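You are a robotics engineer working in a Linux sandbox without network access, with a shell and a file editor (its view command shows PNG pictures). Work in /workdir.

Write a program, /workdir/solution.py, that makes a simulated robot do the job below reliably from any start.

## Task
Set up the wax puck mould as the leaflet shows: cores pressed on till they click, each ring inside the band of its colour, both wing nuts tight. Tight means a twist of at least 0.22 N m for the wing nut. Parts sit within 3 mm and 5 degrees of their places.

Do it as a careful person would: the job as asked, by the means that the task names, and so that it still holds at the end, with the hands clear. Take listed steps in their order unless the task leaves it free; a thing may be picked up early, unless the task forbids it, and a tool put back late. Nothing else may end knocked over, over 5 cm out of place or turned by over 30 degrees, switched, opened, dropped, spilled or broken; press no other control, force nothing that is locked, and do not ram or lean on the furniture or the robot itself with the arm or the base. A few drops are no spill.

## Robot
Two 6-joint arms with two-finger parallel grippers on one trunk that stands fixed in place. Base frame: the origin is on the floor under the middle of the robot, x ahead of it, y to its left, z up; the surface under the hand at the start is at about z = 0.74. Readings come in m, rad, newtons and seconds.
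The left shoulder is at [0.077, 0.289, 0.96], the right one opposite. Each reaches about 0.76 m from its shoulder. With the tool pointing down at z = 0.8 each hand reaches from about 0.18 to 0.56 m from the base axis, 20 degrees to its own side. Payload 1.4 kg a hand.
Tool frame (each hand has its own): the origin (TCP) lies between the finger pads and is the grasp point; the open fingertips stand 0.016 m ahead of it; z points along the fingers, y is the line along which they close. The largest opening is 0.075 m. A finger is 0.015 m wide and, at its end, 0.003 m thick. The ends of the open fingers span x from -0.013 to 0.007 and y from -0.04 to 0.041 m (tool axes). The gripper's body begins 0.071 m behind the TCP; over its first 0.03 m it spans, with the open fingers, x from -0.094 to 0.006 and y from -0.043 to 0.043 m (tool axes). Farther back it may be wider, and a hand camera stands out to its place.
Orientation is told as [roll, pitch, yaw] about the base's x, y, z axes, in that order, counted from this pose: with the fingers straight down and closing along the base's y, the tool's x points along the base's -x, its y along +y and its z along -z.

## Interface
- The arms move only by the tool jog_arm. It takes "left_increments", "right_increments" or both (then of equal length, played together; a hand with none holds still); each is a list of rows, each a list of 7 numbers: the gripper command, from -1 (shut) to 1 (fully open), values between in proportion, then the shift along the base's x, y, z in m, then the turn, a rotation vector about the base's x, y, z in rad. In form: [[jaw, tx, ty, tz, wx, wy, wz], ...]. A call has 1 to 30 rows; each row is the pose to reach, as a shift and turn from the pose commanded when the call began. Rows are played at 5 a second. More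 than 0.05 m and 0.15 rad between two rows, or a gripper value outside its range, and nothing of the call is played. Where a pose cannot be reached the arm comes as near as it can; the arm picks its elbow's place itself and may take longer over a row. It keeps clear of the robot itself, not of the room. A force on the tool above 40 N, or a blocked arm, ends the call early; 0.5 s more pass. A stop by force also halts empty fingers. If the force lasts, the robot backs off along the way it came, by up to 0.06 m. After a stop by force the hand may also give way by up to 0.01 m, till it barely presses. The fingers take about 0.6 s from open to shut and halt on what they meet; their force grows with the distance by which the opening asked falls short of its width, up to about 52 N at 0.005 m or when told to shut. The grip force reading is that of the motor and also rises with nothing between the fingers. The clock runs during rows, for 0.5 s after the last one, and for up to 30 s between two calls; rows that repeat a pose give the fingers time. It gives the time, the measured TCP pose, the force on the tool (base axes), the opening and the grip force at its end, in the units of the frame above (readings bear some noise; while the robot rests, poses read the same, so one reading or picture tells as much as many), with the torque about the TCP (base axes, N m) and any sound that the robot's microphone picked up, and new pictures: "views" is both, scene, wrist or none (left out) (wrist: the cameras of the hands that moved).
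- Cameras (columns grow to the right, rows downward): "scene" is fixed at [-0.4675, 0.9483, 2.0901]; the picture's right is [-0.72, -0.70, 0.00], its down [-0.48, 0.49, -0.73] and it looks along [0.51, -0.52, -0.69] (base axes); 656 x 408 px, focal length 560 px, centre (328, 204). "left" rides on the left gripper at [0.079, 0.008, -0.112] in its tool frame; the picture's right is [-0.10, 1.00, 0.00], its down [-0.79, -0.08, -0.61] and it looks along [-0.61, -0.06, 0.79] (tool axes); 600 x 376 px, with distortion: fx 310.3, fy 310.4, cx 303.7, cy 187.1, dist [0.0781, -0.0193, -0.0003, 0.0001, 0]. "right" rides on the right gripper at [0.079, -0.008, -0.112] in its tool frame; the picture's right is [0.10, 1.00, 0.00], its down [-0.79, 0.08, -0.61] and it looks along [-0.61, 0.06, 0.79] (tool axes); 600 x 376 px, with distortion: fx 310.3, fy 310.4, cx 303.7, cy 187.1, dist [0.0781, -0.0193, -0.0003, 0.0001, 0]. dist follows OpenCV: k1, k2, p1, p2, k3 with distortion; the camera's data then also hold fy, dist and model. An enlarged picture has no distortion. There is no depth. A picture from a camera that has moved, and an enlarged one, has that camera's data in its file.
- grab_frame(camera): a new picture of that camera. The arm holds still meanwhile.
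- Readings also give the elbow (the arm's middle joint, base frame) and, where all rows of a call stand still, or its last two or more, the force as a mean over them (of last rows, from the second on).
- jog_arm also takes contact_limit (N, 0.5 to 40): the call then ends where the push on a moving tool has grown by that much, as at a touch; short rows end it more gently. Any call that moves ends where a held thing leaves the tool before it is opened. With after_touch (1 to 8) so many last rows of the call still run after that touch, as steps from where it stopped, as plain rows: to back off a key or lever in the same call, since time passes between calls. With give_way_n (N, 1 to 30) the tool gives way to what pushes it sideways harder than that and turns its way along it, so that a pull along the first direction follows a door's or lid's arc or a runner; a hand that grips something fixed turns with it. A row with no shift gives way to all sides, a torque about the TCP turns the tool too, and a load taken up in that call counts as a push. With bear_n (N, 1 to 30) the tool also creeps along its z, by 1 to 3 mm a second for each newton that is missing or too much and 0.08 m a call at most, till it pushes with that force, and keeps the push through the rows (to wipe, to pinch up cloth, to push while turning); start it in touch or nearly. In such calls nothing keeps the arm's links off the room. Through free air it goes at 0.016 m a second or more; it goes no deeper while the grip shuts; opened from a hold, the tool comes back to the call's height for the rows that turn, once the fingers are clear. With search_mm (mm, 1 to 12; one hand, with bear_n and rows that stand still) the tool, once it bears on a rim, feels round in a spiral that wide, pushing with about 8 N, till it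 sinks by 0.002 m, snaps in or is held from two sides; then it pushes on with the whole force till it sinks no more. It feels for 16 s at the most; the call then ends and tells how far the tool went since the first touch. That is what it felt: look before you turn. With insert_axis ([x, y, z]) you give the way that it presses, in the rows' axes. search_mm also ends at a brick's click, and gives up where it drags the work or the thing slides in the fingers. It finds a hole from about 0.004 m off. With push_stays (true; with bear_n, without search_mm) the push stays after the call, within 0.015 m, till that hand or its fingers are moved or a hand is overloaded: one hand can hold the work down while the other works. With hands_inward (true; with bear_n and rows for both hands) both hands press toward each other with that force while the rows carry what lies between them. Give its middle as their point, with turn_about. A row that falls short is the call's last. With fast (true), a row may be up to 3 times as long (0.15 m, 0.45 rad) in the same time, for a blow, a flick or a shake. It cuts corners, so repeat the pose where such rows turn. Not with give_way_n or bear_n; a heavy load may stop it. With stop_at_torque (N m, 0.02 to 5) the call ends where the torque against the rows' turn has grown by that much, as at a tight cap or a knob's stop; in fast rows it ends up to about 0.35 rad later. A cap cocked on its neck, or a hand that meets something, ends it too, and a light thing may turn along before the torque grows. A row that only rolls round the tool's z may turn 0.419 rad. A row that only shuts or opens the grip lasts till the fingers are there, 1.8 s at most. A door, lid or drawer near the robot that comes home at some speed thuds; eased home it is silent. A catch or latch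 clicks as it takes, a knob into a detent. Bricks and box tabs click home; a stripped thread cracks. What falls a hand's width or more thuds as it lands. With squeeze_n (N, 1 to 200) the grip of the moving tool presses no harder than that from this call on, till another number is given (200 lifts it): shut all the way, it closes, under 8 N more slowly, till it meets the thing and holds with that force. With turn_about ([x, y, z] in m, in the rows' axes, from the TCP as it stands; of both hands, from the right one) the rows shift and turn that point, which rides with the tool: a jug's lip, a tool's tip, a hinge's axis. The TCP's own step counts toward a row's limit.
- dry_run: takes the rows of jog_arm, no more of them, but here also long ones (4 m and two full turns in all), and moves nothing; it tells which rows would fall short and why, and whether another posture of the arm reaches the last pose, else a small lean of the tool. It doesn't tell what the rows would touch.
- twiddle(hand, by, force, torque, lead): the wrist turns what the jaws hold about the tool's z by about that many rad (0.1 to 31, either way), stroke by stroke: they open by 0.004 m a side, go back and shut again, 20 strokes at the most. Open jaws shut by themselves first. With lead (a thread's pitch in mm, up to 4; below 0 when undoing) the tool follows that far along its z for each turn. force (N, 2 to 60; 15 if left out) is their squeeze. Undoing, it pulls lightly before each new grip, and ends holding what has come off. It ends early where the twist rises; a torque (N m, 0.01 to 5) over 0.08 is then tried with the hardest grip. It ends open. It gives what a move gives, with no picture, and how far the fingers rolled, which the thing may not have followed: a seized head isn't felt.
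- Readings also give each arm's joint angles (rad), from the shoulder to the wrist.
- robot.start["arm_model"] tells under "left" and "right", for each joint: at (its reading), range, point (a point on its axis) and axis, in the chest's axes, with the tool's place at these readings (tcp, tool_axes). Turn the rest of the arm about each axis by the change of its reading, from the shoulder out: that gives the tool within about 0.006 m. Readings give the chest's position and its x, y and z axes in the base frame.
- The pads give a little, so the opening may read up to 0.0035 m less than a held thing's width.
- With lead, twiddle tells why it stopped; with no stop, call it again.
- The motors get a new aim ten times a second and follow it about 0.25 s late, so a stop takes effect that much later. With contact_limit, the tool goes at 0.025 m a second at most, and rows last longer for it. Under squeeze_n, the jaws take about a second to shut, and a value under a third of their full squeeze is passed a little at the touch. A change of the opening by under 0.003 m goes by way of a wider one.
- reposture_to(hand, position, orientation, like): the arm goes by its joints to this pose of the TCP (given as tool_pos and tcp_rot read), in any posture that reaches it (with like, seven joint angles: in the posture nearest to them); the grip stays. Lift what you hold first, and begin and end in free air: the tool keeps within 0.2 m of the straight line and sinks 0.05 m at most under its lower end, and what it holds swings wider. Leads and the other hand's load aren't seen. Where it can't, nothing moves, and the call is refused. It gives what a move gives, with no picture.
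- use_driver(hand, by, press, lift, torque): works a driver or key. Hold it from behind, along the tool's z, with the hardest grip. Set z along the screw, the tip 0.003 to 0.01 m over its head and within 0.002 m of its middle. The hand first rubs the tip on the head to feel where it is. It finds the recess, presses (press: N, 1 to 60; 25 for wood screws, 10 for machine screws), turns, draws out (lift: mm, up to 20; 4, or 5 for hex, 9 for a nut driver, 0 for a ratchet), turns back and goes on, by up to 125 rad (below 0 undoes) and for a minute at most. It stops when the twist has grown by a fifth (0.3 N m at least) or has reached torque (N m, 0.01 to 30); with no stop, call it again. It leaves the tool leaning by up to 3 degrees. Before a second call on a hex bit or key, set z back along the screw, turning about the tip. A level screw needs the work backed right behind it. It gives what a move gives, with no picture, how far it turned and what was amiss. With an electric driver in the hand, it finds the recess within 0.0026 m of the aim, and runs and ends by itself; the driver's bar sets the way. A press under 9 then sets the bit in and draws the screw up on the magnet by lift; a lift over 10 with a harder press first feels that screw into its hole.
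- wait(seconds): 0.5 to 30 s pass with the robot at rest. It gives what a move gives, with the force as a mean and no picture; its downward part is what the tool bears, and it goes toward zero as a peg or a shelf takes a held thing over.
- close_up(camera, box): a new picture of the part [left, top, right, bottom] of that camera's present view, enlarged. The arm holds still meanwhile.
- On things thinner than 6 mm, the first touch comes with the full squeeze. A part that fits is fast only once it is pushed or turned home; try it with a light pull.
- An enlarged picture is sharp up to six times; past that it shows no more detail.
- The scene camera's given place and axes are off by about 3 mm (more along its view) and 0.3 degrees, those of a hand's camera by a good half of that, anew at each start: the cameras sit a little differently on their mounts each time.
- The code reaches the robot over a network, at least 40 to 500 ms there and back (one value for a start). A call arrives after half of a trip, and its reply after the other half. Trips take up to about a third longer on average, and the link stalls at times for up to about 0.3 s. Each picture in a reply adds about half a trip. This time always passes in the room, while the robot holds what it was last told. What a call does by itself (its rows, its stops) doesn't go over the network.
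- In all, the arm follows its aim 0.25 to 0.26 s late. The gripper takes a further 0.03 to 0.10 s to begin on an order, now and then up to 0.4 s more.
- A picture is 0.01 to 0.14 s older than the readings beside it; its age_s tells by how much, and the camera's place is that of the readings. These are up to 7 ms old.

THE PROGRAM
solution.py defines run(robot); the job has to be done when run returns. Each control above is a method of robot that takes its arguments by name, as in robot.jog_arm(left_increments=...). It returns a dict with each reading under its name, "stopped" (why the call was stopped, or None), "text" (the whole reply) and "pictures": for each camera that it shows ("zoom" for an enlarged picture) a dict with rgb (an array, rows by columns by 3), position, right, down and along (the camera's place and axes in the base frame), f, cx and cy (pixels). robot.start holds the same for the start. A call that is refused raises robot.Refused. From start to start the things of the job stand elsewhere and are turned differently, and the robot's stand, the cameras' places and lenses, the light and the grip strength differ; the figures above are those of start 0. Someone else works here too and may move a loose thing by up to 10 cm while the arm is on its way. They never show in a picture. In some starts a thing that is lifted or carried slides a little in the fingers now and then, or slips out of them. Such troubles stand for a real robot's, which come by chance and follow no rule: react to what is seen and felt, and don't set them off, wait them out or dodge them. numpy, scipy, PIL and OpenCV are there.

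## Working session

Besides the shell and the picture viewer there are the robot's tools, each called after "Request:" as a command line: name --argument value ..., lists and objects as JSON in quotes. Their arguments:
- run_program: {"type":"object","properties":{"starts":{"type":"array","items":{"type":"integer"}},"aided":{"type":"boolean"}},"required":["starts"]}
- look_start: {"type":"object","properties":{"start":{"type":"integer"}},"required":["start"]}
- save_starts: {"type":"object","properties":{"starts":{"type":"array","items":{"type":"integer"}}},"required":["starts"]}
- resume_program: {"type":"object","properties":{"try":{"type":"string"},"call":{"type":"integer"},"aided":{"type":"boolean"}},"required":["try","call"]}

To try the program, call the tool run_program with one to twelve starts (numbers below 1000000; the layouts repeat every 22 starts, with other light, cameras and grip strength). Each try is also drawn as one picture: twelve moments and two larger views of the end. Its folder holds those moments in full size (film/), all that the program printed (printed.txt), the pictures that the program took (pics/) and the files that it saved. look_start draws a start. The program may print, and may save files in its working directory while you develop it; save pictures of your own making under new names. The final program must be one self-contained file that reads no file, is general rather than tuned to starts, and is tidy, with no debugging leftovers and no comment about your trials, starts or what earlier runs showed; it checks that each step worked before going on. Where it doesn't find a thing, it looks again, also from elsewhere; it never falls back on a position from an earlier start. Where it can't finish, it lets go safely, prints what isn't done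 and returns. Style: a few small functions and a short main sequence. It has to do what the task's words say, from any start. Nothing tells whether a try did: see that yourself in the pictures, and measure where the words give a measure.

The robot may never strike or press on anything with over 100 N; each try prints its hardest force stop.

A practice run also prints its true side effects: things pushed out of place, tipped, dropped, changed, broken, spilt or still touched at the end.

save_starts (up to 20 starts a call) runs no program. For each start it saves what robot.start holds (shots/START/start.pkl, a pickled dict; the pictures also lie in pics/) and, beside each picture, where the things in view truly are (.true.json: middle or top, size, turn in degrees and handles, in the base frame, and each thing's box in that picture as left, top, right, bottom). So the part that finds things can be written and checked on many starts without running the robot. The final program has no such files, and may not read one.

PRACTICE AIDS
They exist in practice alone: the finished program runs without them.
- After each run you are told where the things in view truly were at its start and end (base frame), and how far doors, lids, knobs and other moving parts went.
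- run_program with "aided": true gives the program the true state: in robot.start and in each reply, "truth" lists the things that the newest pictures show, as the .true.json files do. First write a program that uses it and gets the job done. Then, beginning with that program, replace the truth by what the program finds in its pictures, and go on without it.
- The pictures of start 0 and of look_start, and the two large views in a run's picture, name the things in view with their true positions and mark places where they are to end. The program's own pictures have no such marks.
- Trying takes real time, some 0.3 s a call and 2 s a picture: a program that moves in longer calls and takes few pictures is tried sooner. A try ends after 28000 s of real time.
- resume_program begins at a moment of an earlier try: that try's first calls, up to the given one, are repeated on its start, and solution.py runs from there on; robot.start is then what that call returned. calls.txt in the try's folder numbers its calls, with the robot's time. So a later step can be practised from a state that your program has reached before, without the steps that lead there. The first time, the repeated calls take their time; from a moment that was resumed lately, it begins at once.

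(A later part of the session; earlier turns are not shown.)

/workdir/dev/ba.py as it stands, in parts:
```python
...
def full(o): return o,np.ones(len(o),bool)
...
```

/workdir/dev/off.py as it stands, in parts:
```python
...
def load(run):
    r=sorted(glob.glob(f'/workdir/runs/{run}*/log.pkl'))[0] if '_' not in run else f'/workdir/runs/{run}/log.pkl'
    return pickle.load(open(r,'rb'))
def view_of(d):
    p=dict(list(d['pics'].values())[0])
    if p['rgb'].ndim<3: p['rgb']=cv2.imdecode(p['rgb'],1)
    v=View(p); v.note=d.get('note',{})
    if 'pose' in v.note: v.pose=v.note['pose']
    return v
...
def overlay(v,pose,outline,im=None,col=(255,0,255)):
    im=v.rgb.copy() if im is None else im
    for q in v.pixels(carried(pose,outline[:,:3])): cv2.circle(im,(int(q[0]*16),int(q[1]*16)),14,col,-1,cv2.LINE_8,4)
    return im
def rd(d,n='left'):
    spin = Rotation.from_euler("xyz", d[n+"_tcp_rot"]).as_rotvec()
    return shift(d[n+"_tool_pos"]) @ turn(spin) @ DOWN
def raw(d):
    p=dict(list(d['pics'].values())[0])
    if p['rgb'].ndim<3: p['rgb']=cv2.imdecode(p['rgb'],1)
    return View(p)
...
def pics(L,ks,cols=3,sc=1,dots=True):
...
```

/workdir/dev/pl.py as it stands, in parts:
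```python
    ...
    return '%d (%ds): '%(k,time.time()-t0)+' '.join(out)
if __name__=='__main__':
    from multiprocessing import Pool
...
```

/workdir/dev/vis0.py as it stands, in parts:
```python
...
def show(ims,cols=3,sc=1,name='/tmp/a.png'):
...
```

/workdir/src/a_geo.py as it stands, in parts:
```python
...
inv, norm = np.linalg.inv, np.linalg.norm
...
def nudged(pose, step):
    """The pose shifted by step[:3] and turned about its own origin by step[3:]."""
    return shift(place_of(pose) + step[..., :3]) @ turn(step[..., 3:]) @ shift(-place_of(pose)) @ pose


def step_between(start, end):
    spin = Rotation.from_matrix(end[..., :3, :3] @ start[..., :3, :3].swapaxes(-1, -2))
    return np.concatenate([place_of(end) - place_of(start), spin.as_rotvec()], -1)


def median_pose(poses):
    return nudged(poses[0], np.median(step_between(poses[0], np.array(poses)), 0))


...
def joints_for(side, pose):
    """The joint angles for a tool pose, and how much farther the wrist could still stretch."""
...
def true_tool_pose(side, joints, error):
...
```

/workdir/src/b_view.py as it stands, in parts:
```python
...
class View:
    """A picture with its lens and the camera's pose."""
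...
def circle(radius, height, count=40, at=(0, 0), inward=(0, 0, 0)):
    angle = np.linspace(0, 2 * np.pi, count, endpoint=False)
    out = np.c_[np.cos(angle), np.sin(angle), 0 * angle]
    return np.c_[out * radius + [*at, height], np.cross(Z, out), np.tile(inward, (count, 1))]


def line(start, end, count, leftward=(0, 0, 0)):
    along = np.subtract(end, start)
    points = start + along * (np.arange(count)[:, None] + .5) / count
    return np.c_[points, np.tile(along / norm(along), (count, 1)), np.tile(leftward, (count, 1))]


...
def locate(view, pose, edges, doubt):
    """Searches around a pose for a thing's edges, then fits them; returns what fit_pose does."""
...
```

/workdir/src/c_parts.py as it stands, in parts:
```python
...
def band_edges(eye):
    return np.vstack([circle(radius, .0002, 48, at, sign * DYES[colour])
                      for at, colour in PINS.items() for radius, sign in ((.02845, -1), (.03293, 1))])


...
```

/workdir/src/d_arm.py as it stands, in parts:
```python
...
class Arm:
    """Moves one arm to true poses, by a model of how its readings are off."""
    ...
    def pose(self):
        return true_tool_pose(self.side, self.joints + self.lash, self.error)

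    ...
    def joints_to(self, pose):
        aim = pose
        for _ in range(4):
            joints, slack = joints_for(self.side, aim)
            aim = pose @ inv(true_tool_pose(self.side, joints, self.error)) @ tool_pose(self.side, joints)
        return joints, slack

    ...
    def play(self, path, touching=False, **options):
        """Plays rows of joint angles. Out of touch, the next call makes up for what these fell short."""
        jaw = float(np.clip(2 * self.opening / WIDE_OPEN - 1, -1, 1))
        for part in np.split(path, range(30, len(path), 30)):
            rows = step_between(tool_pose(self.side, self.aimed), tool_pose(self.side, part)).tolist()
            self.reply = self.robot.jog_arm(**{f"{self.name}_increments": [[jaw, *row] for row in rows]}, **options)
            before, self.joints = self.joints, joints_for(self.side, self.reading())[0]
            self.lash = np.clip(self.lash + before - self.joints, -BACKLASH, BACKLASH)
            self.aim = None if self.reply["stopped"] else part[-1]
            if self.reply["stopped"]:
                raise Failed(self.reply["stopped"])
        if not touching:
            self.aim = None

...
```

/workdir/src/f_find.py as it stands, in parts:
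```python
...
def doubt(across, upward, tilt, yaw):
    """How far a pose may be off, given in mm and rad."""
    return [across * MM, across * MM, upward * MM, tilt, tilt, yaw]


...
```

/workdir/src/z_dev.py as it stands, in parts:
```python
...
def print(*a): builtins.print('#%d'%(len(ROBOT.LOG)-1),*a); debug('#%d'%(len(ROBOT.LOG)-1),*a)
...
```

```bash
cd /workdir/runs; head -32 026_start0/debug.txt | cut -c1-220; grep -B14 -m2 Setback 026_start0/debug.txt | cut -c1-150; echo; echo ======; head -14 026_start8/debug.txt | cut -c1-200;  grep -B5 Setback 026_start8/debug.txt | tail -34| cut -c1-150; grep "see mould" 026_start8/debug.txt | awk '{printf "%s:%s ",$1,$4}'
```

```text
cal 0.86 0.4
cal 0.92 1.7
cal 0.92 2.9
cal 0.98 3.6
cal 0.77 4.0
cal 0.98 4.5
[ -0.394   0.137   4.069 -15.704  -3.913   0.023   5.265  13.493  -0.621 -26.212 -14.03  -41.497 -12.298   1.628  53.625] [ 15.375  -5.343   0.      0.      0.    -35.439] [[ 0.008 -0.001  0.014  0.073 -0.286 -0.088]
 [-0.055  0.001  0.103 -0.073 -0.128  0.022]
 [-0.008  0.074 -0.014  0.17  -0.002  0.089]
 [ 0.207 -0.203 -0.295 -1.478  0.002 -0.022]
 [ 0.088 -0.059 -0.384  0.372  0.76  -0.335]
 [-0.162  0.039  0.132 -0.545  0.324  0.197]]
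cal 0.73 2.3
cal 0.99 3.4
cal 0.92 4.1
cal 1.0 4.6
cal 0.84 5.0
cal 1.0 6.0
[-10.935   6.347   2.851  22.714   9.361  -0.044  -9.786 -23.98    1.309 -76.911  -2.592 -14.601   8.44    5.623  45.271] [0. 0. 0. 0. 0. 0.] [[-0.006  0.007  0.017 -0.151 -0.003  0.147]
 [ 0.009 -0.011  0.011  0.072 -0.263 -0.191]
 [ 0.016 -0.007 -0.026 -0.072 -0.256 -0.007]
 [-0.048  0.012 -0.053 -0.108  0.369  0.246]
 [ 0.006  0.029 -0.011  0.244  0.007  0.007]
 [-0.033 -0.073  0.069  0.128  0.003 -0.374]]
disc [(0.81, [0.465, 0.268, 0.76]), (0.77, [0.468, 0.334, 0.761]), (0.75, [0.462, 0.202, 0.759]), (0.73, [0.459, 0.136, 0.759])]
core [(0.9, [0.642, -0.107, 0.741]), (0.89, [0.683, -0.126, 0.741]), (0.82, [0.414, -0.29, 0.742]), (0.79, [0.454, -0.415, 0.743])]
orange ring [(0.87, [0.617, 0.351, 0.746]), (0.84, [0.66, 0.055, 0.741])]
teal ring [(0.86, [0.551, 0.444, 0.747]), (0.83, [0.278, 0.234, 0.741])]
clamp plate [(0.43, [0.642, -0.341, 0.743])]
washer [(0.49, [0.511, -0.221, 0.739]), (0.4, [0.239, -0.363, 0.74])]
wing nut [(0.65, [0.332, -0.049, 0.738]), (0.58, [0.31, -0.175, 0.738]), (0.26, [0.458, 0.268, 0.749])]
MOVE disc left (0.041, -0.04) cost 1.0 lean 0.49 [0.468 0.334 0.761] #54
  peck 3 [0.4 0.6 0. ] [ 2.1  0.8 -0.9]
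  peck 4 [-0.9 -0.2  0. ] [-0.5 -0.5 -1.6]
  peck 5 [ 0.8 -0.5  0. ] [-0.3 -0.4 -3.3]
  #183 heard snap
  pressed [-1.259 -0.204 -0.466 -3.748  6.291 -2.996]
  #187 see mould 0.29 [0.4 0.1 0.5 0.9 0.5 0.3]
  #188 see core 0.83 [ -0.3  -0.2   0.3  21.6 -24.6  -0. ]
MOVE core right (0.041, -0.04) cost 1.0 lean 0.70 [ 0.642 -0.107  0.741] #188
  #190 see core 1.00 [ -2.3   5.1   1.2   7.6 -17.9  -0. ]
  #194 see core 0.91 [ 0.5 -1.  -0.4 -3.6 -2.1  0. ]
  grasp miss [-0.36  -1.307 -1.62 ]
  #196 see core 0.90 [-0.4 -0.3  1.1  7.2 -3.8 -0. ]
  #199 see core 0.96 [ -0.1  -0.3   0.   12.5 -17.3  -0. ]
  #200 see mould 0.07 [ 0.9  0.1  0.2 -0.  -0.5 -1.4]
#200 Setback: the base is not where it was
--
clamp plate [(0.62, [0.642, -0.34, 0.743])]
washer [(0.51, [0.511, -0.22, 0.738]), (0.47, [0.239, -0.362, 0.737]), (0.35, [0.498, -0.194, 0.753]), (0.31, [0.489, -0.222, 0.785]), (0.27, [0.225, 
wing nut [(0.73, [0.332, -0.054, 0.737]), (0.59, [0.31, -0.173, 0.737]), (0.51, [0.303, -0.149, 0.752]), (0.31, [0.479, -0.053, 0.799]), (0.3, [0.439,
MOVE core right (0.041, -0.04) cost 3.2 lean 0.56 [ 0.644 -0.11   0.74 ] #233
  #235 see core 1.00 [ -1.6   0.5   2.3   0.7 -18.3  -0. ]
  #242 see core 0.93 [-0.4  1.3 -0.6 -5.4 -3.5  0. ]
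  grasp miss [1.709 1.539 1.412]
  #246 see core 0.96 [-0.3  0.4 -0.2 -4.2 -5.9 -0. ]
  grasp miss [-1.779 -0.3   -5.36 ]
  #251 see core 0.95 [ 0.3 -0.2  0.2 -4.4 -1.8  0. ]
  grasp miss [ 1.078 -0.939  1.389]
  #253 see core 0.98 [ 0.1 -0.   2.1 -0.7 -2.5 -0. ]
  #256 see core 0.98 [ 0.6 -1.3  0.5  7.  -4.2  0. ]
  #257 see mould 0.11 [-1.5  1.5  0.4  0.4 -1.2  5.3]
#257 Setback: the base is not where it was

======
cal 0.86 1.9
cal 0.98 3.1
cal 0.84 7.6
cal 0.94 18.6
cal 0.97 27.1
cal 0.98 28.1
[ -0.902   0.404   8.585   5.299   7.992  -0.034  -7.824  35.196 -27.205 -92.747   0.715  22.122 -54.016 103.363  18.391] [ 35.216 -15.784   0.      0.      0.     14.926] [[-0.025 -0.009  0.054  0.16
 [ 0.002  0.077 -0.145  0.033  0.369  0.448]
 [ 0.125 -0.011 -0.054 -0.057 -0.69  -0.178]
 [-0.024  0.013  0.174  0.789 -0.008 -0.174]
 [ 0.032 -0.039  0.09  -0.357 -0.33   0.213]
 [-0.002  0.009 -0.161 -0.033  0.47  -0.004]]
#15 Setback: the left hand's views of the base don't agree
cal 0.72 1.9
 [-0.002  0.009 -0.161 -0.033  0.47  -0.004]]
#15 Setback: the left hand's views of the base don't agree
--
  pressed [ 3.252  0.311 -0.552 -1.835 -5.544  0.112]
  #450 see mould 0.52 [-0.3 -0.9  0.7  0.1 -1.6 -1.8]
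  #451 see teal ring 0.86 [-0.4  0.8 -0.5 -4.7 -3.3  0. ]
MOVE clamp plate right (0, 0) cost 1.4 lean 0.77 [ 0.701 -0.322  0.742] #451
  #454 see mould 0.14 [ 2.4  0.7  0.1  0.2 -0.4 -4.9]
#454 Setback: the base is not where it was
clamp plate [(0.33, [0.702, -0.322, 0.74])]
washer [(0.49, [0.411, -0.021, 0.741]), (0.47, [0.487, -0.383, 0.737]), (0.3, [0.454, -0.38, 0.791])]
wing nut [(0.6, [0.35, -0.308, 0.739]), (0.53, [0.576, -0.157, 0.74])]
MOVE clamp plate right (0, 0) cost 1.4 lean 0.77 [ 0.702 -0.322  0.74 ] #479
  #481 see mould 0.15 [ 2.5  0.6  0.2 -0.  -0.3 -3.2]
#481 Setback: the base is not where it was
--
  grasp miss [ 0.742  0.996 -0.971]
  #594 see wing nut 0.74 [ 0.5  0.   0.3 -1.4  0.3 -3.1]
  #595 see wing nut 0.74 [-0.6  0.7 -0.2 -1.5  3.   0.8]
  #598 see wing nut 0.73 [  0.9  -1.4  -0.1  -0.8  -1.6 -13.7]
  #599 see mould 0.10 [ 1.8 -0.5  1.   0.7 -1.3 -1.8]
#599 Setback: the base is not where it was
--
  grasp miss [-0.002 -0.583  0.264]
  #643 see wing nut 0.70 [ 0.3 -0.7 -0.4 -4.5  1.7 -2.5]
  #644 see wing nut 0.76 [ -0.7   0.7   0.   -4.5  -2.9 -13. ]
  #647 see wing nut 0.72 [-0.  -1.   0.1 -1.3  1.8 -3.6]
  #648 see mould 0.10 [ 1.8 -0.5  1.1  0.6 -1.  -1.8]
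#648 Setback: the base is not where it was
  #654 see wing nut 0.68 [  1.3  -0.3   2.1  -9.7  -9.4 -15.5]
wing nut [(0.62, [0.35, -0.308, 0.739]), (0.52, [0.579, -0.156, 0.739])]
MOVE wing nut left (0.098, 0) cost 1.9 lean 0.84 [ 0.35  -0.308  0.739] #679
  #681 see wing nut 0.00 [ 0.  0.  0.  0.  0. -0.]
#681 Setback: the wing nut is not where it was
#113:0.59 #128:0.59 #141:0.23 #149:0.41 #163:0.68 #178:0.70 #186:0.75 #201:0.67 #217:0.75 #231:0.44 #246:0.58 #254:0.43 #273:0.42 #281:0.45 #298:0.37 #306:0.43 #321:0.79 #329:0.85 #347:0.43 #360:0.42 #374:0.71 #382:0.65 #401:0.49 #416:0.50 #438:0.56 #450:0.52 #454:0.14 #481:0.15 #510:0.16 #550:0.61 #559:0.58 #573:0.72 #582:0.63 #599:0.10 #648:0.10 
```

```bash
cd /workdir/dev; sed -n 14,40p ../runs/026_start8/debug.txt | grep -v '^ \[' | cut -c1-160; python3 -c "
from off import *
A=load('026_start0');B=load('026_start8'); L=[A[k] for k in (187,200,257)]+[B[k] for k in (141,454,510,599,550,681)]; pics(L,range(9),3,.9)
"
```

```text
cal 0.72 1.9
cal 0.99 3.0
cal 0.85 3.2
cal 0.97 3.4
cal 0.89 4.0
cal 1.0 4.8
[ -0.517  -0.074   0.037   6.953   6.56   -0.005  -1.247 -12.406 -13.573 -66.222   4.653  45.561  12.784   8.076 135.844] [ 20.18    2.873   0.      0.      0. 
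cal 0.83 2.1
cal 0.92 2.5
cal 0.95 3.3
cal 0.98 3.6
cal 0.82 3.9
cal 0.97 4.0
[ 17.451  -2.688   4.517 -10.249   1.301  -0.054 -12.061   7.352   3.147  -3.085  29.25   -7.25   -3.026   2.034 -10.856] [0. 0. 0. 0. 0. 0.] [[ 0.     0.005  0
disc [(0.78, [0.386, 0.356, 0.755]), (0.77, [0.409, 0.293, 0.755]), (0.77, [0.434, 0.231, 0.753]), (0.72, [0.362, 0.417, 0.759])]
core [(0.9, [0.626, -0.158, 0.743]), (0.89, [0.61, -0.111, 0.742]), (0.89, [0.469, -0.138, 0.744]), (0.87, [0.388, -0.125, 0.743]), (0.65, [0.599, -0.092, 0.752
orange ring [(0.85, [0.688, 0.26, 0.74]), (0.85, [0.678, 0.008, 0.739])]
```

View /tmp/a.png

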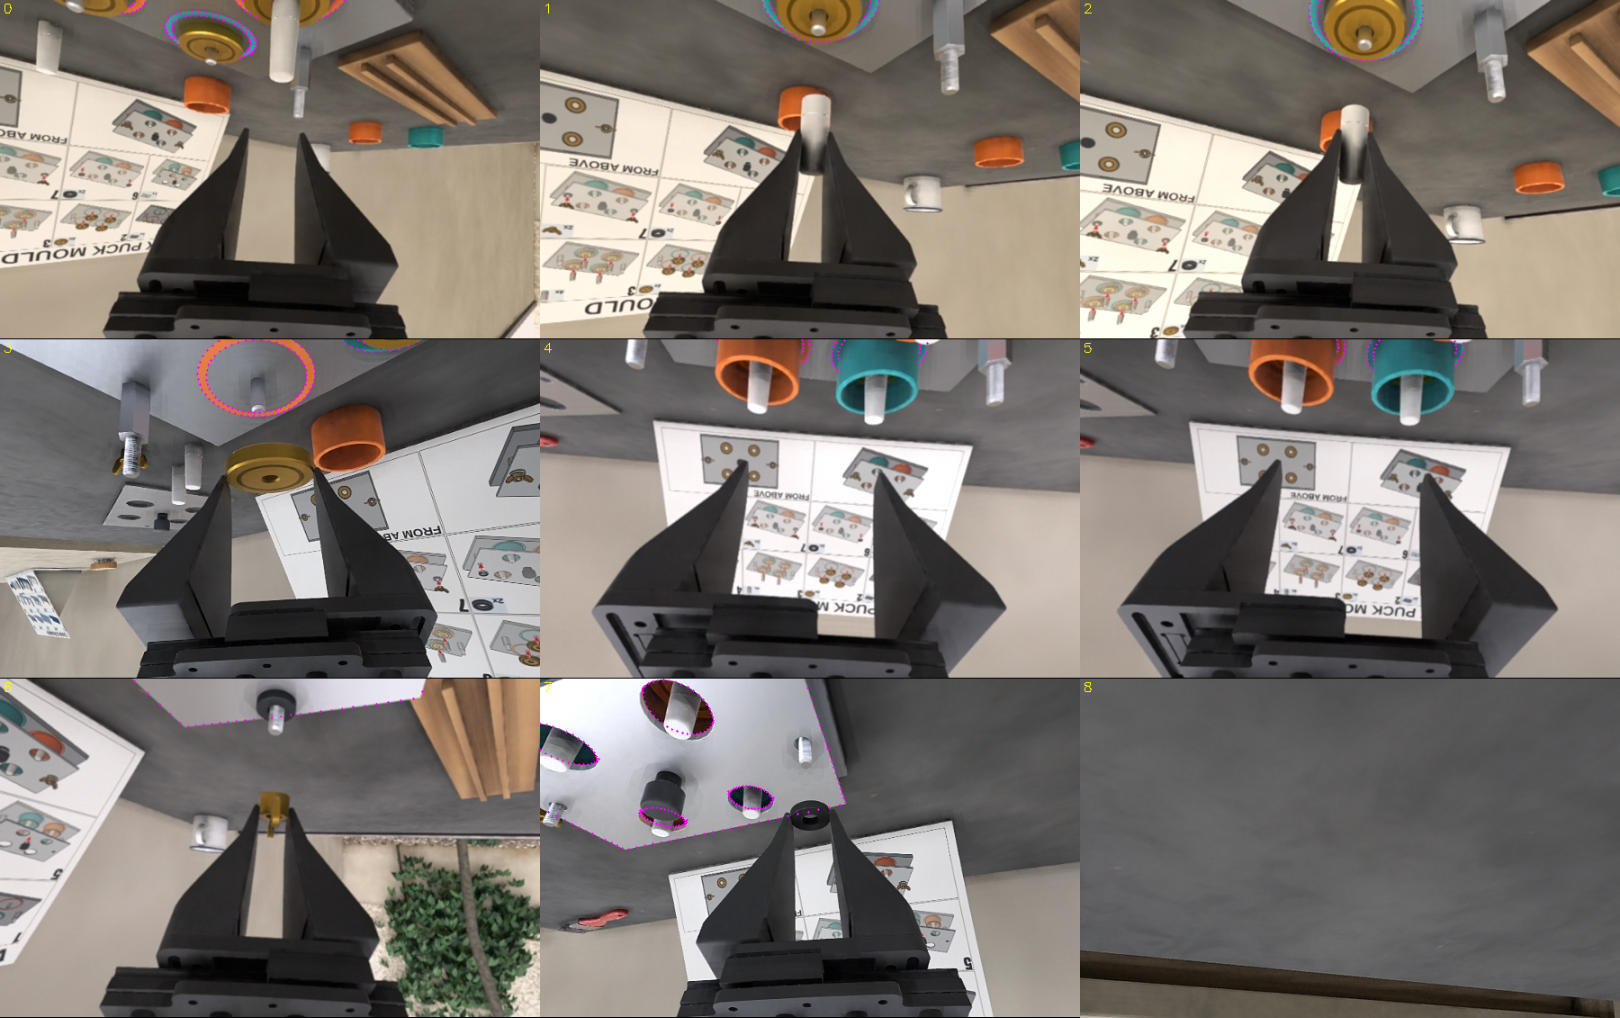

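```bash
cd /workdir/dev; python3 -c "
from off import *
B=load('026_start8')
print(B[680][2]['text'][:700]); 
for k in range(1,16):
    n,kw,d=B[k]
    if n=='grab_frame': print(k,d['clock'],step_between(rd(B[k-1][2]),rd(d))*1000,d['pics']['left'].get('age_s'),d['note']['joints'],d['left_wrist_force'],B[k-1][2]['text'].split('\n')[0][:100])
"; grep -E "MOVE|peck" ../runs/026_start8/debug.txt | awk '/MOVE/{printf "\n%s %s %s lean %s:",$2,$3,$4,$(NF-5)} /peck/{printf " %s",$2}'; grep -E "grasp miss" ../runs/026_start8/debug.txt | tr -d '\n' | sed 's/grasp miss//g'; tail -1 ../runs/026_start8/debug.txt
```

```text
clock: 1043.2
left_tool_pos: [0.3485, -0.2782, 0.8744]
left_tcp_rot: [0.07, -0.768, -1.005]
left_wrist_force: [0.1, -2.1, 0.8]
left_torque: [0.01, 0.01, -0.01]
left_finger_gap: 0.0298
left_grip_force: 0.0
left_joint angles: [1.143, 1.159, 0.0, 0.602, 0.625, 1.737, 0.101]
left_elbow: [0.1691, 0.0605, 1.0667]
left hand out of reach, approached as far as the arm can: row 25 (row 25: the arm would meet the other arm; short by 0.008 m and 0.017 rad)
right_tool_pos: [0.1871, -0.3473, 1.0077]
right_tcp_rot: [-0.037, 0.012, 0.019]
right_wrist_force: [-0.6, -0.6, -0.4]
right_torque: [0.13, -0.05, -0.13]
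right_finger_gap: 0.0743
right_grip_force: 0.0
right_joint angles: [-0.23, -0.353, 0.0, 2.005, 1.4

disc left (0.041, lean lean: 0 1 2 3 4 5 6 7
disc left (-0.041, lean lean: 0
disc left (0.041, lean lean: 0 1 2 3 4 5 6 7 8 9 0
disc left (-0.041, lean lean: 0 1 2 3 4 5 6 7 8
core right (-0.041, lean 0.56: 0 1 2 3 4 5 6 7 8 9 0
core right (0.041, lean 0.56: 0
core left (0.041, lean 0.49: 0
core right (-0.041, lean 0.35: 0
orange ring right lean lean: 0 1 2 3 4 5
orange ring left lean 0.70: 0
teal ring left lean lean: 0 1 2 3 4 5 6 7
teal ring left lean lean: 0 1 2 3 4
clamp plate right lean 0.77:
clamp plate right lean [:
clamp plate right lean 0.77: 0
washer left (0.098, lean [: 0
washer right (-0.098, lean 0.35: 0
wing nut right lean [:
wing nut right lean 0.77:
wing nut left lean 0.84:   [ 1.844 -0.209  0.111]   [-1.943 -1.032 -2.312]   [-1.781 -0.895 -2.279]   [-0.823 -0.446 -1.427]   [-0.588 -1.273  0.307]   [ 0.102  1.546 -0.536]   [ 0.397  2.062 -1.146]   [ 1.291 -3.063  0.027]   [1.047 0.06  0.443]   [-0.242 -2.183 -2.942]   [-0.163  1.446 -0.776]   [-1.745 -0.06  -0.969]   [ 0.564 -0.59   1.408]   [-0.373 -0.506 -1.471]   [-0.174  3.702 -1.821]   [-0.164  0.088 -2.553]   [ 2.735 -1.262  1.318]   [ 0.059  1.903 -2.061]   [ 2.518 -2.309 -0.623]   [0.365 2.717 1.912]   [ 1.271 -2.695  1.556]   [-0.771 -0.128  0.878]   [ 0.742  0.996 -0.971]   [-0.002 -0.583  0.264]cpu 220.660917176Traceback (most recent call last):
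  File "<string>", line 7, in <module>
    if n=='grab_frame': print(k,d['clock'],step_between(rd(B[k-1][2]),rd(d))*1000,d['pics']['left'].get('age_s'),d['note']['joints'],d['left_wrist_force'],B[k-1][2]['text'].split('\n')[0][:100])
                                ~^^^^^^^^^
KeyError: 'clock'
```

```bash
cd /workdir/dev; python3 -c "
from off import *
B=load('026_start8')
M=inv(rd(B[0][2]))@View({**B[0][2]['pics']['left'],'rgb':np.zeros((3,3,3))}).pose
for k in range(1,60):
    n,kw,d=B[k]
    if n=='grab_frame' and kw['camera']=='left': print(k,step_between(rd(B[k-1][2])@M,raw(d).pose)*1000,d['pics']['left'].get('age_s'),d['note']['joints'],B[k-1][2]['left_wrist_force'])
for r in ('026_start0','026_start8'):
  for k,(n,kw,d) in enumerate(load(r)):
    for l in d['text'].split('\n'):
        if 'out of reach' in l: print(r,k,l[:200],[x for x in d if 'left' not in x and 'right' not in x])
pics(B,range(1,15),3,.6)
"; awk '/MOVE disc left \(0.041, 0.04/,/pressed/' ../runs/026_start8/debug.txt | cut -c1-120;  awk '/MOVE core right \(-0.041, 0.04/,/see core.*\n/' ../runs/026_start8/debug.txt | head -30| cut -c1-120; awk '/MOVE teal/,/pressed/' ../runs/026_start8/debug.txt | cut -c1-120
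```

```text
4 [ 1.05  0.33 -0.3  -0.99  0.09 -0.74] 0.034 [-0.53  0.35  0.29 -1.19  0.01  0.01] [1.2, -0.3, 0.1]
6 [ 0.93  0.49 -0.34 -1.06  0.04 -1.09] 0.036 [-0.3   0.39  0.11 -0.72 -0.26 -0.76] [0.5, -0.9, 0.4]
8 [ 1.68  0.49  0.74 -2.9  -4.7  -2.12] 0.04 [-0.51  1.06 -0.96 -0.07 -0.09 -1.07] [0.7, -0.4, 0.6]
10 [ 0.19  0.44 -0.21 -0.72 -0.2  -2.45] 0.014 [-0.51  0.77 -0.57 -0.19 -0.02 -0.03] [2.3, -1.3, 0.7]
12 [-0.05  0.73 -0.82  0.13  3.93 -1.72] 0.019 [-0.51  1.09 -0.99 -0.14  0.08  0.51] [1.1, -0.5, 0.2]
14 [ 0.59  0.17 -0.22 -1.14 -1.01 -0.57] 0.04 [-0.69  0.94 -0.74 -0.17  0.29  1.36] [0.2, -1.1, 0.8]
43 [ 0.92 -0.36 -0.36 -1.08 -0.32 -2.68] 0.017 [-0.54  0.44  0.16 -1.14  0.02  0.02] [-1.0, 0.4, 0.2]
45 [ 0.96  0.59 -0.46 -1.13 -0.98 -1.77] 0.018 [-0.32  0.46 -0.   -0.69 -0.26 -0.76] [-0.6, -0.1, -0.3]
47 [ 0.27  0.89 -1.41  3.07  4.77 -2.49] 0.033 [-0.48  1.01 -0.88 -0.18 -0.16 -0.95] [0.8, 0.7, 0.4]
49 [ 0.36  0.6  -0.27 -0.77 -1.54 -0.95] 0.013 [-0.53  0.82 -0.66 -0.19 -0.02 -0.03] [0.0, -0.5, -0.4]
51 [ 0.34  0.39 -0.05 -0.99 -1.23 -1.73] 0.041 [-0.55  1.04 -0.95 -0.22  0.1   0.47] [0.3, 0.4, -0.4]
53 [ 0.19  0.43 -0.31  3.69 -1.98  0.77] 0.032 [-0.72  0.99 -0.87 -0.12  0.31  1.29] [-2.0, 1.7, -0.4]
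026_start8 665 left hand out of reach, approached as far as the arm can: row 7 (row 7: joint 4 at its end (1 is at the shoulder); short by 0.003 m and 0.0 rad) ['stopped', 'text', 'clock', 'chest position', 'chest axes', 'truth']
026_start8 680 left hand out of reach, approached as far as the arm can: row 25 (row 25: the arm would meet the other arm; short by 0.008 m and 0.017 rad) ['stopped', 'text', 'clock', 'chest position', 'chest axes', 'truth']
MOVE disc left (0.041, 0.04) cost 0.5 lean 0.00 [0.386 0.356 0.755] #150
  #152 see disc 0.96 [ 1.1 -1.3  3.5 11.5  0.1 -0. ]
  #157 see disc 0.98 [ 0.1 -0.1 -0.4  5.9  1.3 -0. ]
  grasp miss [-0.588 -1.273  0.307]
  #159 see disc 0.99 [-0.   0.1  0.3  2.5 -1.   0. ]
  #162 see disc 0.99 [ 0.7  1.8 -0.5  1.8 -2.3 -0. ]
  #163 see mould 0.68 [ 2.   2.6  0.5 -0.  -3.2  2.2]
  peck 0 [0. 0. 0.] [-0.3  0.7 -0.8]
  peck 1 [-0.  0.  0.] [-0.7  1.6 -0.8]
  peck 2 [ 0.  -0.5  0. ] [ 0.9  0.6 -0.8]
  peck 3 [0.4 0.6 0. ] [ 1.3  0.4 -0.7]
  peck 4 [-0.9 -0.2  0. ] [ 0.   0.5 -0.7]
  peck 5 [ 0.8 -0.5  0. ] [ 1.6 -1.4 -0.5]
  peck 6 [-0.3  1.1  0. ] [-1.1  0.3 -0.8]
  peck 7 [-0.6 -1.1  0. ] [-0.5 -0.8 -0.9]
  peck 8 [1.2 0.5 0. ] [ 0.1  0.5 -0.8]
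  peck 9 [-1.3  0.5  0. ] [-0.5  1.5 -0.7]
  #177 see disc 0.96 [ 1.5  1.6 -0.2 -5.6  1.   0. ]
  #178 see mould 0.70 [-0.7 -1.3 -0.2 -0.9  0.3 -2.3]
  peck 0 [0. 0. 0.] [-1.4 -1.3 -7.8]
  pressed [-0.836 -1.251  4.49  -4.911  5.863 -0.596]
MOVE core right (-0.041, 0.04) cost 0.4 lean 0.35 [ 0.469 -0.138  0.744] #307
  #310 see core 1.00 [  1.6  -0.5  -2.8   1.4 -10.2  -0. ]
  #315 see core 0.97 [-0.5  0.9 -0.6  0.2 -5.3 -0. ]
  grasp miss [-0.163  1.446 -0.776]
  #317 see core 0.93 [ 2.2  0.8  1.5  3.4 -7.5  0. ]
  #320 see core 0.98 [-0.  -0.4  0.4 -8.3  0.5  0. ]
  #321 see mould 0.79 [ 0.   0.7  0.2  1.2  1.2 -1.1]
  peck 0 [0. 0. 0.] [-0.4  0.1 -8.2]
  #325 heard snap
  pressed [ 0.125  0.527 -0.367  5.878  2.223 -0.282]
  #329 see mould 0.85 [ 0.3  0.2  0.6  0.9 -0.3  0.3]
  #330 see core 0.99 [-0.4 -0.3  0.9  7.8 -8.9 -0. ]
MOVE orange ring right (-0.041, -0.04) cost 3.3 lean 0.84 [0.678 0.008 0.739] #330
  #332 see orange ring 0.80 [ 0.   3.3  2.2 -2.1 -2.8 -0. ]
  #337 see orange ring 0.89 [-0.2 -0.3 -0.3 -4.6 -1.8  0. ]
  grasp miss [-1.745 -0.06  -0.969]
  #341 see orange ring 0.87 [ 0.3 -0.1  0.4 -4.4 -2.4  0. ]
  grasp miss [ 0.564 -0.59   1.408]
  #343 see orange ring 0.87 [ 1.4  1.1  0.9  1.4  3.7 -0. ]
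  #346 see orange ring 0.83 [ 0.4 -0.2 -0.3 -1.9 -0.8 -0. ]
  #347 see mould 0.43 [-0.6  0.  -0.1 -2.5 -1.5  6. ]
  peck 0 [0. 0. 0.] [ 0.5  0.5 -1.1]
  peck 1 [-0.  0.  0.] [ 1.8  1.  -0.7]
  peck 2 [ 0.1 -1.   0. ] [ 0.2  0.1 -1. ]
  peck 3 [0.9 1.1 0. ] [ 1.1  0.2 -1. ]
  peck 4 [-1.7 -0.3  0. ] [-1.6  0.4 -0.8]
  peck 5 [ 1.7 -1.1  0. ] [-0.7 -0.3 -6.6]
  pressed [-0.267  2.122 -0.507 -1.82  -1.33   2.134]
  #360 see mould 0.42 [ 0.5 -0.7  0.4 -0.1 -0.9 -4.3]
  #361 see orange ring 0.67 [ 0.2 -0.7 -0.   0.3  0.1  0. ]
MOVE teal ring left (0.041, -0.04) cost 0.8 lean 0.49 [0.56  0.452 0.741] #383
  #385 see teal ring 0.98 [ 2.9 -1.4 -0.2  8.5 -1.8 -0. ]
  #390 see teal ring 0.98 [-0.6  2.4 -0.1  9.   0.5 -0. ]
  grasp miss [-0.174  3.702 -1.821]
  #395 see teal ring 0.98 [ 0.4 -0.3  0.1  8.7 -0.3 -0. ]
  grasp miss [-0.164  0.088 -2.553]
  #397 see teal ring 0.99 [-0.  -1.4 -0.1  0.4  4.9  0. ]
  #400 see teal ring 0.98 [ 0.4  0.5  0.1 -0.4  0.5 -0. ]
  #401 see mould 0.49 [-0.1  1.7  0.1  2.5  0.3  1.8]
  peck 0 [0. 0. 0.] [ 0.   0.1 -0.4]
  peck 1 [-0.  0.  0.] [ 2.  -1.  -0.2]
  peck 2 [ 0.1 -1.   0. ] [ 1.4 -0.7 -0.1]
  peck 3 [0.9 1.1 0. ] [ 1.2  0.8 -0.1]
  peck 4 [-1.7 -0.3  0. ] [-3.   0.1 -0.4]
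  peck 5 [ 1.7 -1.1  0. ] [ 2.  -1.9 -0.1]
  peck 6 [-0.6  2.2  0. ] [-0.2  1.6 -0.7]
  peck 7 [-1.1 -2.2  0. ] [-1.8 -1.  -9.1]
  pressed [ 1.343 -0.3   -0.237  1.486 -5.411 -3.789]
MOVE teal ring left (-0.041, 0.04) cost 0.6 lean 0.35 [0.376 0.122 0.739] #417
  #419 see teal ring 1.00 [ 1.  -2.   0.5 -1.1 -2.8 -0. ]
  #426 see teal ring 0.96 [-0.1 -1.3 -0.6 -0.4  0.8  0. ]
  grasp miss [ 2.735 -1.262  1.318]
  #432 see teal ring 0.98 [ 0.6  0.9  0.2  0.6 -0.9 -0. ]
  grasp miss [ 0.059  1.903 -2.061]
  #434 see teal ring 1.00 [ 0.2  0.2  0.1  0.4  0.4 -0. ]
  #437 see teal ring 0.94 [-0.2  0.5 -0.5  1.1  0.9 -0. ]
  #438 see mould 0.56 [-0.7 -0.1 -0.4 -1.1 -0.2  0.2]
  peck 0 [0. 0. 0.] [ 0.6  0.8 -0.8]
  peck 1 [-0.  0.  0.] [ 1.6  0.6 -0.6]
  peck 2 [ 0.1 -1.   0. ] [ 1.6 -0.8 -0.7]
  peck 3 [0.9 1.1 0. ] [ 1.4 -0.6 -0.7]
  peck 4 [-1.7 -0.3  0. ] [-1.  -0.  -7.1]
  pressed [ 3.252  0.311 -0.552 -1.835 -5.544  0.112]
```

View /tmp/a.png

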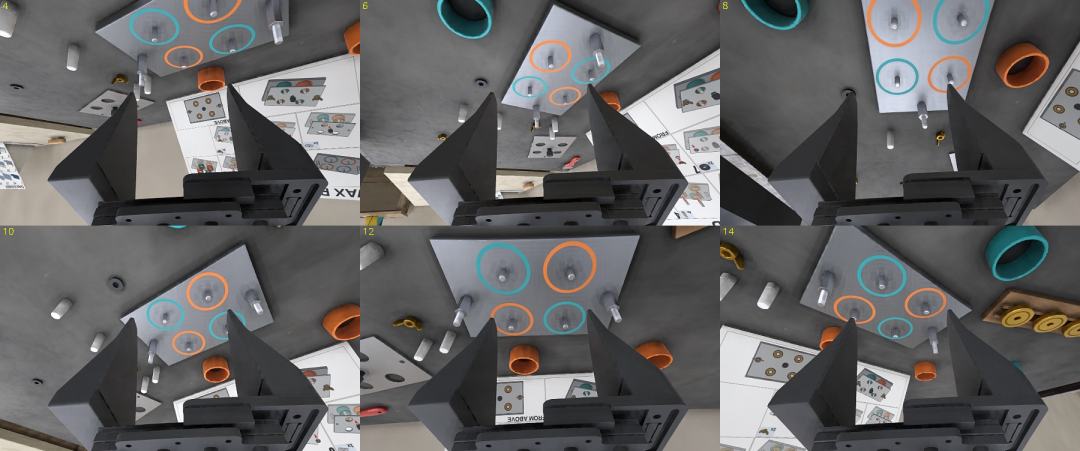

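```bash
cd /workdir/dev; cat > t.py <<'E'
from off import *
B=load('026_start8')
for side in('left','right'):
    Ms=[inv(rd(B[k-1][2],side))@raw(d).pose for k,(n,kw,d) in enumerate(B) if kw.get('camera')==side and B[k-1][0]=='jog_arm']
    M=median_pose(Ms); e=step_between(M,np.array(Ms))*1000; print(side,'mad',np.median(abs(e),0)*1.48,'std',e.std(0))
    for k,(n,kw,d) in enumerate(B):
        if kw.get('camera')==side and d.get('note',{}).get('kind')=='mould' and B[k-1][0]=='close_up' and k<460:
            a,b,c=rd(B[k-2][2],side),raw(B[k-1][2]).pose@inv(M),raw(d).pose@inv(M)
            print(k,'reply->pic1',step_between(a,b)*1000,'pic1->pic2',step_between(b,c)*1000,'fit',step_between(d['note']['guess'],d['note']['fit'])[:3]*1000)
# idle arm readings
print(np.array([d['right_tool_pos'] for n,kw,d in B[100:140] if n=='jog_arm'])[:12]*1000)
E
python3 t.py
```

```text
left mad [0.31 0.36 0.32 0.79 0.73 0.8 ] std [0.45 0.4  0.36 1.14 1.28 0.85]
113 reply->pic1 [ 0.05 -0.08  0.11 -0.11 -0.12 -0.49] pic1->pic2 [-0.01  0.03 -0.03  0.11  0.22  0.19] fit [ 2.39  1.11 -0.45]
141 reply->pic1 [ 0.09 -0.25 -0.09  1.83  0.3   0.27] pic1->pic2 [-0.11 -0.09 -0.04  0.2   0.21 -0.03] fit [-0.78 -0.15 -0.09]
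163 reply->pic1 [ 0.62  1.64 -0.42  0.87  0.52 -1.33] pic1->pic2 [-0.2  -0.04 -0.18  0.48  0.89 -0.06] fit [1.95 2.61 0.55]
178 reply->pic1 [ 1.4   1.64 -0.14 -0.25 -2.31  1.15] pic1->pic2 [ 0.26  0.45 -0.01  0.02 -0.08  0.88] fit [-0.74 -1.3  -0.24]
201 reply->pic1 [-0.94 -0.56 -0.47  0.95 -0.39 -1.89] pic1->pic2 [ 0.44  1.33 -0.46  0.58  1.54  2.32] fit [-0.21  0.86  0.  ]
298 reply->pic1 [ 0.18 -0.19 -0.05 -0.28 -0.05  0.3 ] pic1->pic2 [-0.12 -0.36  0.11  0.09 -0.09 -0.58] fit [-0.86 -1.61 -1.78]
374 reply->pic1 [ 0.45  0.08 -0.05  0.52 -0.81 -0.85] pic1->pic2 [ 0.01  0.01  0.1   0.06 -0.02  0.1 ] fit [ 0.73  0.68 -1.88]
401 reply->pic1 [ 0.42  0.5   0.06 -0.27 -0.19 -0.55] pic1->pic2 [-0.01 -0.01  0.1  -0.02  0.   -0.1 ] fit [-0.06  1.69  0.08]
438 reply->pic1 [-0.11  0.5  -0.42  1.08  1.3  -0.56] pic1->pic2 [-0.05  0.02 -0.26  0.34  0.48 -0.06] fit [-0.72 -0.13 -0.36]
right mad [0.42 0.39 0.19 0.93 0.79 0.8 ] std [0.37 0.46 0.23 1.05 0.87 0.77]
231 reply->pic1 [-0.37 -0.5  -0.67 -0.52  0.52  0.35] pic1->pic2 [-0.25  0.31 -0.28 -0.5   0.43  0.33] fit [ 1.78 -1.86  0.79]
246 reply->pic1 [ 0.2  -0.22  0.4   0.89 -1.84  0.43] pic1->pic2 [-0.39  0.24 -0.41 -0.19  0.93  0.49] fit [-1.01  1.72  0.52]
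273 reply->pic1 [ 0.18 -0.46  0.19 -0.82 -0.22 -1.37] pic1->pic2 [-0.    0.01  0.11  0.11 -0.02  0.06] fit [ 0.64 -0.9  -0.23]
321 reply->pic1 [ 0.09 -0.3   0.37  0.37 -0.45 -0.06] pic1->pic2 [-0.81  0.84 -0.4  -0.06 -0.1   1.65] fit [0.03 0.72 0.16]
347 reply->pic1 [ 0.17 -0.44 -0.23 -0.23 -0.07 -0.94] pic1->pic2 [-0.   -0.1  -0.13 -0.14  0.32 -0.02] fit [-0.62  0.05 -0.06]
[[ 190.2 -361.3  994.8]
 [ 190.2 -361.2  994.8]
 [ 190.2 -361.2  994.8]
 [ 190.2 -361.2  994.7]
 [ 190.2 -361.2  994.7]
 [ 190.2 -361.2  994.7]
 [ 190.2 -361.3  994.7]
 [ 190.2 -361.2  994.7]
 [ 190.2 -361.2  994.7]
 [ 190.2 -361.2  994.7]
 [ 190.2 -361.2  994.7]
 [ 190.2 -361.4  994.5]]
```

```bash
cd /workdir/dev; cat > fr.py <<'E'
from off import *
def track(B,side):
    s=1 if side=='left' else -1; C=rd(B[0][2],side); q0=joints_for(s,C)[0]; out=[]
    for k,(n,kw,d) in enumerate(B):
        if n!='jog_arm': continue
        if side+'_increments' in kw:
            rows=np.array(kw[side+'_increments'])[:,1:]; c0=joints_for(s,C)[0]; P=nudged(C,rows); C=P[-1]; cs=np.vstack([c0,joints_for(s,P)[0]]); q=joints_for(s,rd(d,side))[0]
            out.append((k,cs,q0,q,d)); q0=q
        if d['stopped']: C=rd(d,side)
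    return out
if __name__=='__main__':
  ims=[]
  for r,side in [(sys.argv[1],'left'),(sys.argv[1],'right'),(sys.argv[2],'right')]:
    T=track(load(r),side)
    for j in range(6):
        im=np.full((300,260,3),255,np.uint8); cv2.putText(im,side+str(j),(3,14),0,.5,(0,0,0))
        for g in range(-5,6): cv2.line(im,(0,150+g*25),(260,150+g*25),(220,220,220) if g else (0,0,0))
        for k,cs,q0,q,d in T:
            v=cs[-1,j]-cs[-2,j]; fast=len(cs)>9
            cv2.circle(im,(int(130+np.arcsinh(v/.001)*22),int(150-(cs[-1,j]-q[j])*5000)),2,(255,0,0) if fast else (0,0,255),-1)
        ims.append(im)
  show(ims,6)
E
python3 fr.py 026_start8 026_start0
```

```text
(no output)
```

View /tmp/a.png

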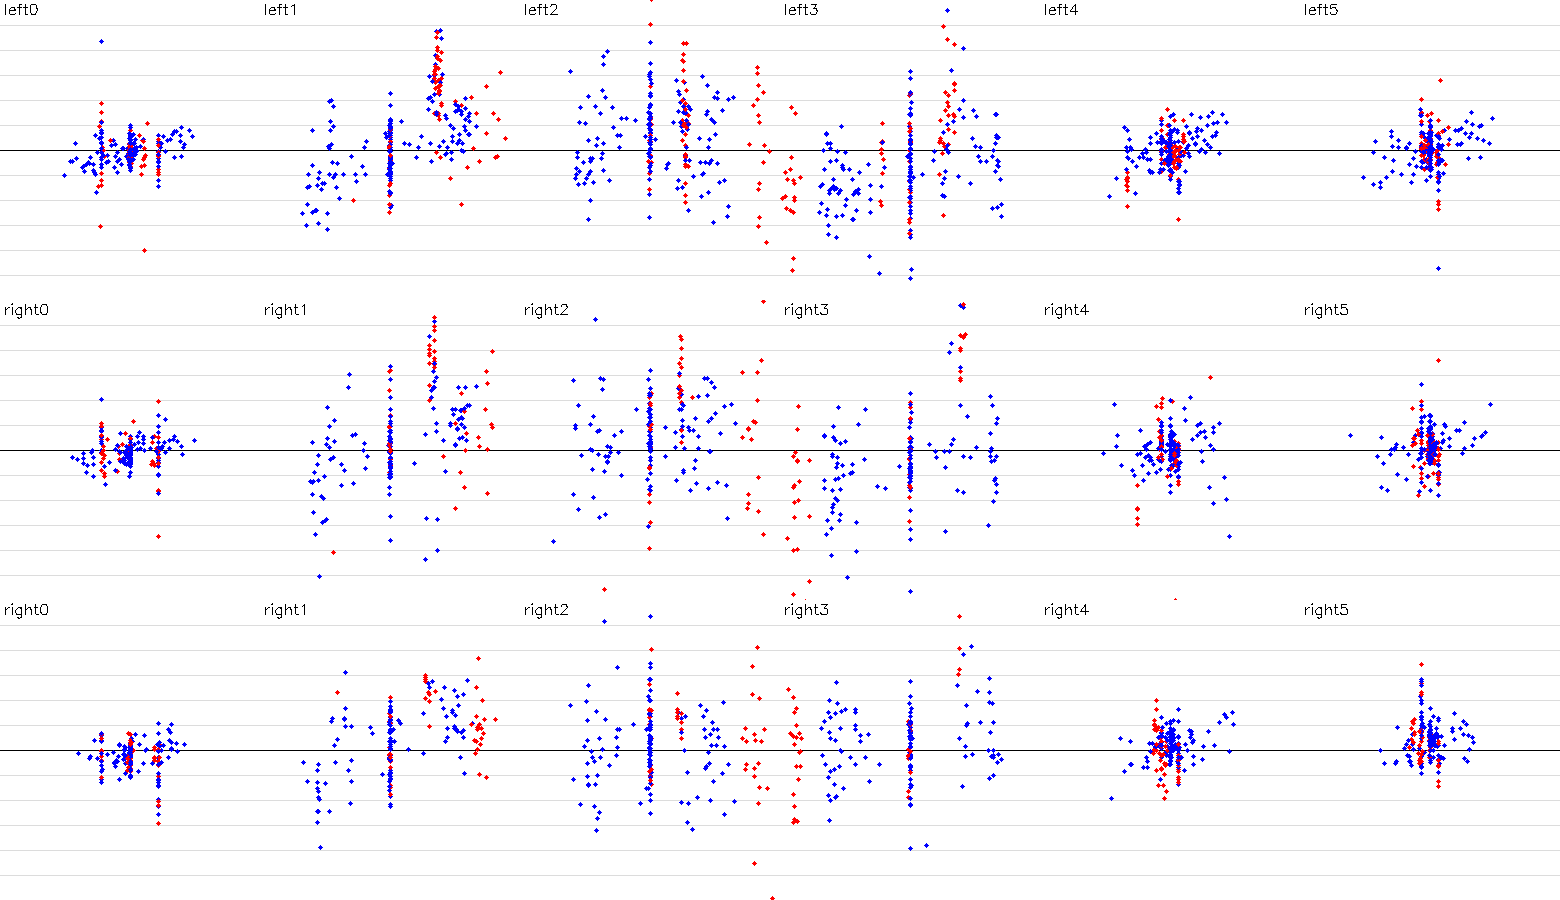

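```bash
cd /workdir/dev; cat > t.py <<'E'
from off import *
import types
B=load('026_start8'); print(B[665][2]['left_joint angles'])
st=[pickle.loads(d['note']['state']) for _,_,d in B if 'state' in d.get('note',{})][0]; A=st['arms'][0]; base=st['base']
ims=[]
for k in [4,6,8,10,12,14,43,45,47,49,51,53]:
    d=B[k][2]; v=view_of(d); v.pose=true_tool_pose(1,d['note']['joints'],A['error'])@A['mount']
    Q,s,I=locate(v,base,band_edges,doubt(3,4,.03,.03)); print(k,round(s,2),step_between(base,Q)*1000,np.sqrt(np.diag(inv(I)))*1000)
E
python3 t.py
```

```text
[-0.234, -0.265, 0.0, 1.953, 1.529, 1.557, -0.278]
4 0.86 [-0.17 -1.01  0.15 -0.39 -0.2  -0.51] [0.16 0.09 0.14 1.35 1.47 1.12]
6 0.97 [ 0.18  0.3   0.19 -2.64 -2.12  0.56] [0.16 0.22 0.23 1.86 1.89 1.22]
8 0.84 [-10.32   5.23  -9.13  16.    26.47  -2.25] [0.04 0.08 0.16 1.85 1.86 0.74]
10 0.93 [-0.24 -0.02  0.51 -1.16 -2.51  0.2 ] [0.15 0.09 0.25 2.55 2.34 1.12]
12 0.97 [ 1.26 -1.28  0.35  0.29  0.12  0.89] [0.08 0.03 0.13 1.73 1.52 0.8 ]
14 0.99 [-0.07 -0.33  0.18  0.6  -0.23 -0.39] [0.15 0.1  0.17 1.59 1.64 0.95]
43 0.72 [-0.01 -0.54 -0.38  0.22  0.36  0.43] [0.14 0.1  0.15 1.44 1.76 1.54]
45 0.99 [ 0.5   0.61  0.08 -1.93 -0.24  0.58] [0.12 0.19 0.2  1.72 1.75 1.07]
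47 0.85 [-0.23 -0.72 -0.16 -0.46 -0.66 -2.02] [0.04 0.09 0.14 1.64 1.68 0.77]
49 0.97 [-0.57 -0.24  0.17 -0.86 -2.29 -1.53] [0.13 0.07 0.22 2.2  2.19 0.98]
51 0.89 [ 0.18 -1.25  0.39  1.34  0.39 -1.2 ] [0.09 0.03 0.13 1.61 1.63 0.78]
53 1.0 [-1.21 -0.94 -0.23  1.68 -0.29 -1.35] [0.15 0.11 0.18 1.63 1.65 0.98]
```

```bash
cd /workdir/dev; cat > t.py <<'E'
from fr import *
B=load('026_start8'); print(B[7][2]['text'][:420]); print(B[665][2]['text'][:620])
for k,cs,q0,q,d in track(B,'left'):
    if k in(5,7,46): print(k,cs[-6:],q)
st=[pickle.loads(d['note']['state']) for _,_,d in B if 'state' in d.get('note',{})][0]; A=st['arms'][0]; base=st['base']
ims=[]
for k in [8,47]:
    d=B[k][2]; v=view_of(d); v.pose=true_tool_pose(1,d['note']['joints'],A['error'])@A['mount']
    Q,s,I=locate(v,base,band_edges,doubt(3,4,.03,.03)); ims.append(overlay(v,base,band_edges(0),overlay(v,Q,band_edges(0)),(0,255,0)).astype(np.uint8))
    T=base@inv(Q)@v.pose@inv(A['mount']); a=Arm.__new__(Arm); a.__dict__.update(A); print((a.joints_to(T)[0]-d['note']['joints'])*1000)
show(ims,2)
E
python3 t.py
```

```text
clock: 16.3
left_tool_pos: [0.4814, 0.0874, 0.8836]
left_tcp_rot: [-0.07, -0.068, -1.574]
left_wrist_force: [0.7, -0.4, 0.6]
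left_torque: [-0.01, -0.01, 0.02]
left_finger_gap: 0.0749
left_grip_force: 0.0
left_joint angles: [0.515, 1.059, 0.0, 0.606, 1.504, 1.478, -1.063]
left_elbow: [0.276, 0.1768, 1.0898]
right_tool_pos: [0.2094, -0.3602, 1.001]
right_tcp_rot: [-0.003, 0.002, 0.0]
right_wrist_force: [0.7, 0.6, -0.3]
clock: 1015.6
left_tool_pos: [0.1949, 0.3418, 1.0093]
left_tcp_rot: [-0.035, 0.068, -0.044]
left_wrist_force: [-0.3, 0.1, 0.6]
left_torque: [-0.02, -0.03, -0.03]
left_finger_gap: 0.0748
left_grip_force: 0.1
left_joint angles: [-0.234, -0.265, 0.0, 1.953, 1.529, 1.557, -0.278]
left_elbow: [0.0138, 0.2921, 1.2142]
left hand out of reach, approached as far as the arm can: row 7 (row 7: joint 4 at its end (1 is at the shoulder); short by 0.003 m and 0.0 rad)
right_tool_pos: [0.1941, -0.3611, 1.0046]
right_tcp_rot: [-0.03, -0.004, 0.024]
right_wrist_force: [0.9, 1.0, 0.9]
right_torque: [0.02, 0.01, 0.0]
right_finger_g
5 [[-0.45  0.36  0.22 -1.03 -0.08 -0.25]
 [-0.41  0.37  0.19 -0.95 -0.13 -0.38]
 [-0.37  0.38  0.16 -0.87 -0.18 -0.51]
 [-0.34  0.38  0.13 -0.79 -0.22 -0.64]
 [-0.3   0.39  0.1  -0.72 -0.27 -0.77]
 [-0.3   0.39  0.1  -0.72 -0.27 -0.77]] [-0.3   0.39  0.11 -0.72 -0.26 -0.76]
7 [[-0.37  0.61 -0.21 -0.54 -0.21 -0.87]
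 [-0.41  0.72 -0.38 -0.43 -0.18 -0.92]
 [-0.44  0.83 -0.55 -0.33 -0.15 -0.97]
 [-0.48  0.94 -0.73 -0.21 -0.12 -1.02]
 [-0.52  1.05 -0.92 -0.09 -0.09 -1.07]
 [-0.51  1.05 -0.92 -0.09 -0.09 -1.07]] [-0.52  1.06 -0.96 -0.07 -0.09 -1.06]
46 [[-0.38  0.65 -0.27 -0.54 -0.23 -0.83]
 [-0.4   0.74 -0.41 -0.46 -0.21 -0.86]
 [-0.43  0.83 -0.56 -0.37 -0.2  -0.89]
 [-0.46  0.92 -0.71 -0.28 -0.18 -0.92]
 [-0.49  1.01 -0.87 -0.18 -0.16 -0.95]
 [-0.48  1.01 -0.87 -0.18 -0.16 -0.95]] [-0.48  1.01 -0.88 -0.18 -0.16 -0.95]
[  1.49  13.86 -59.08  13.89  -0.87   0.91]
[ 1.25  1.57 -3.74  2.87  0.16  0.76]
```

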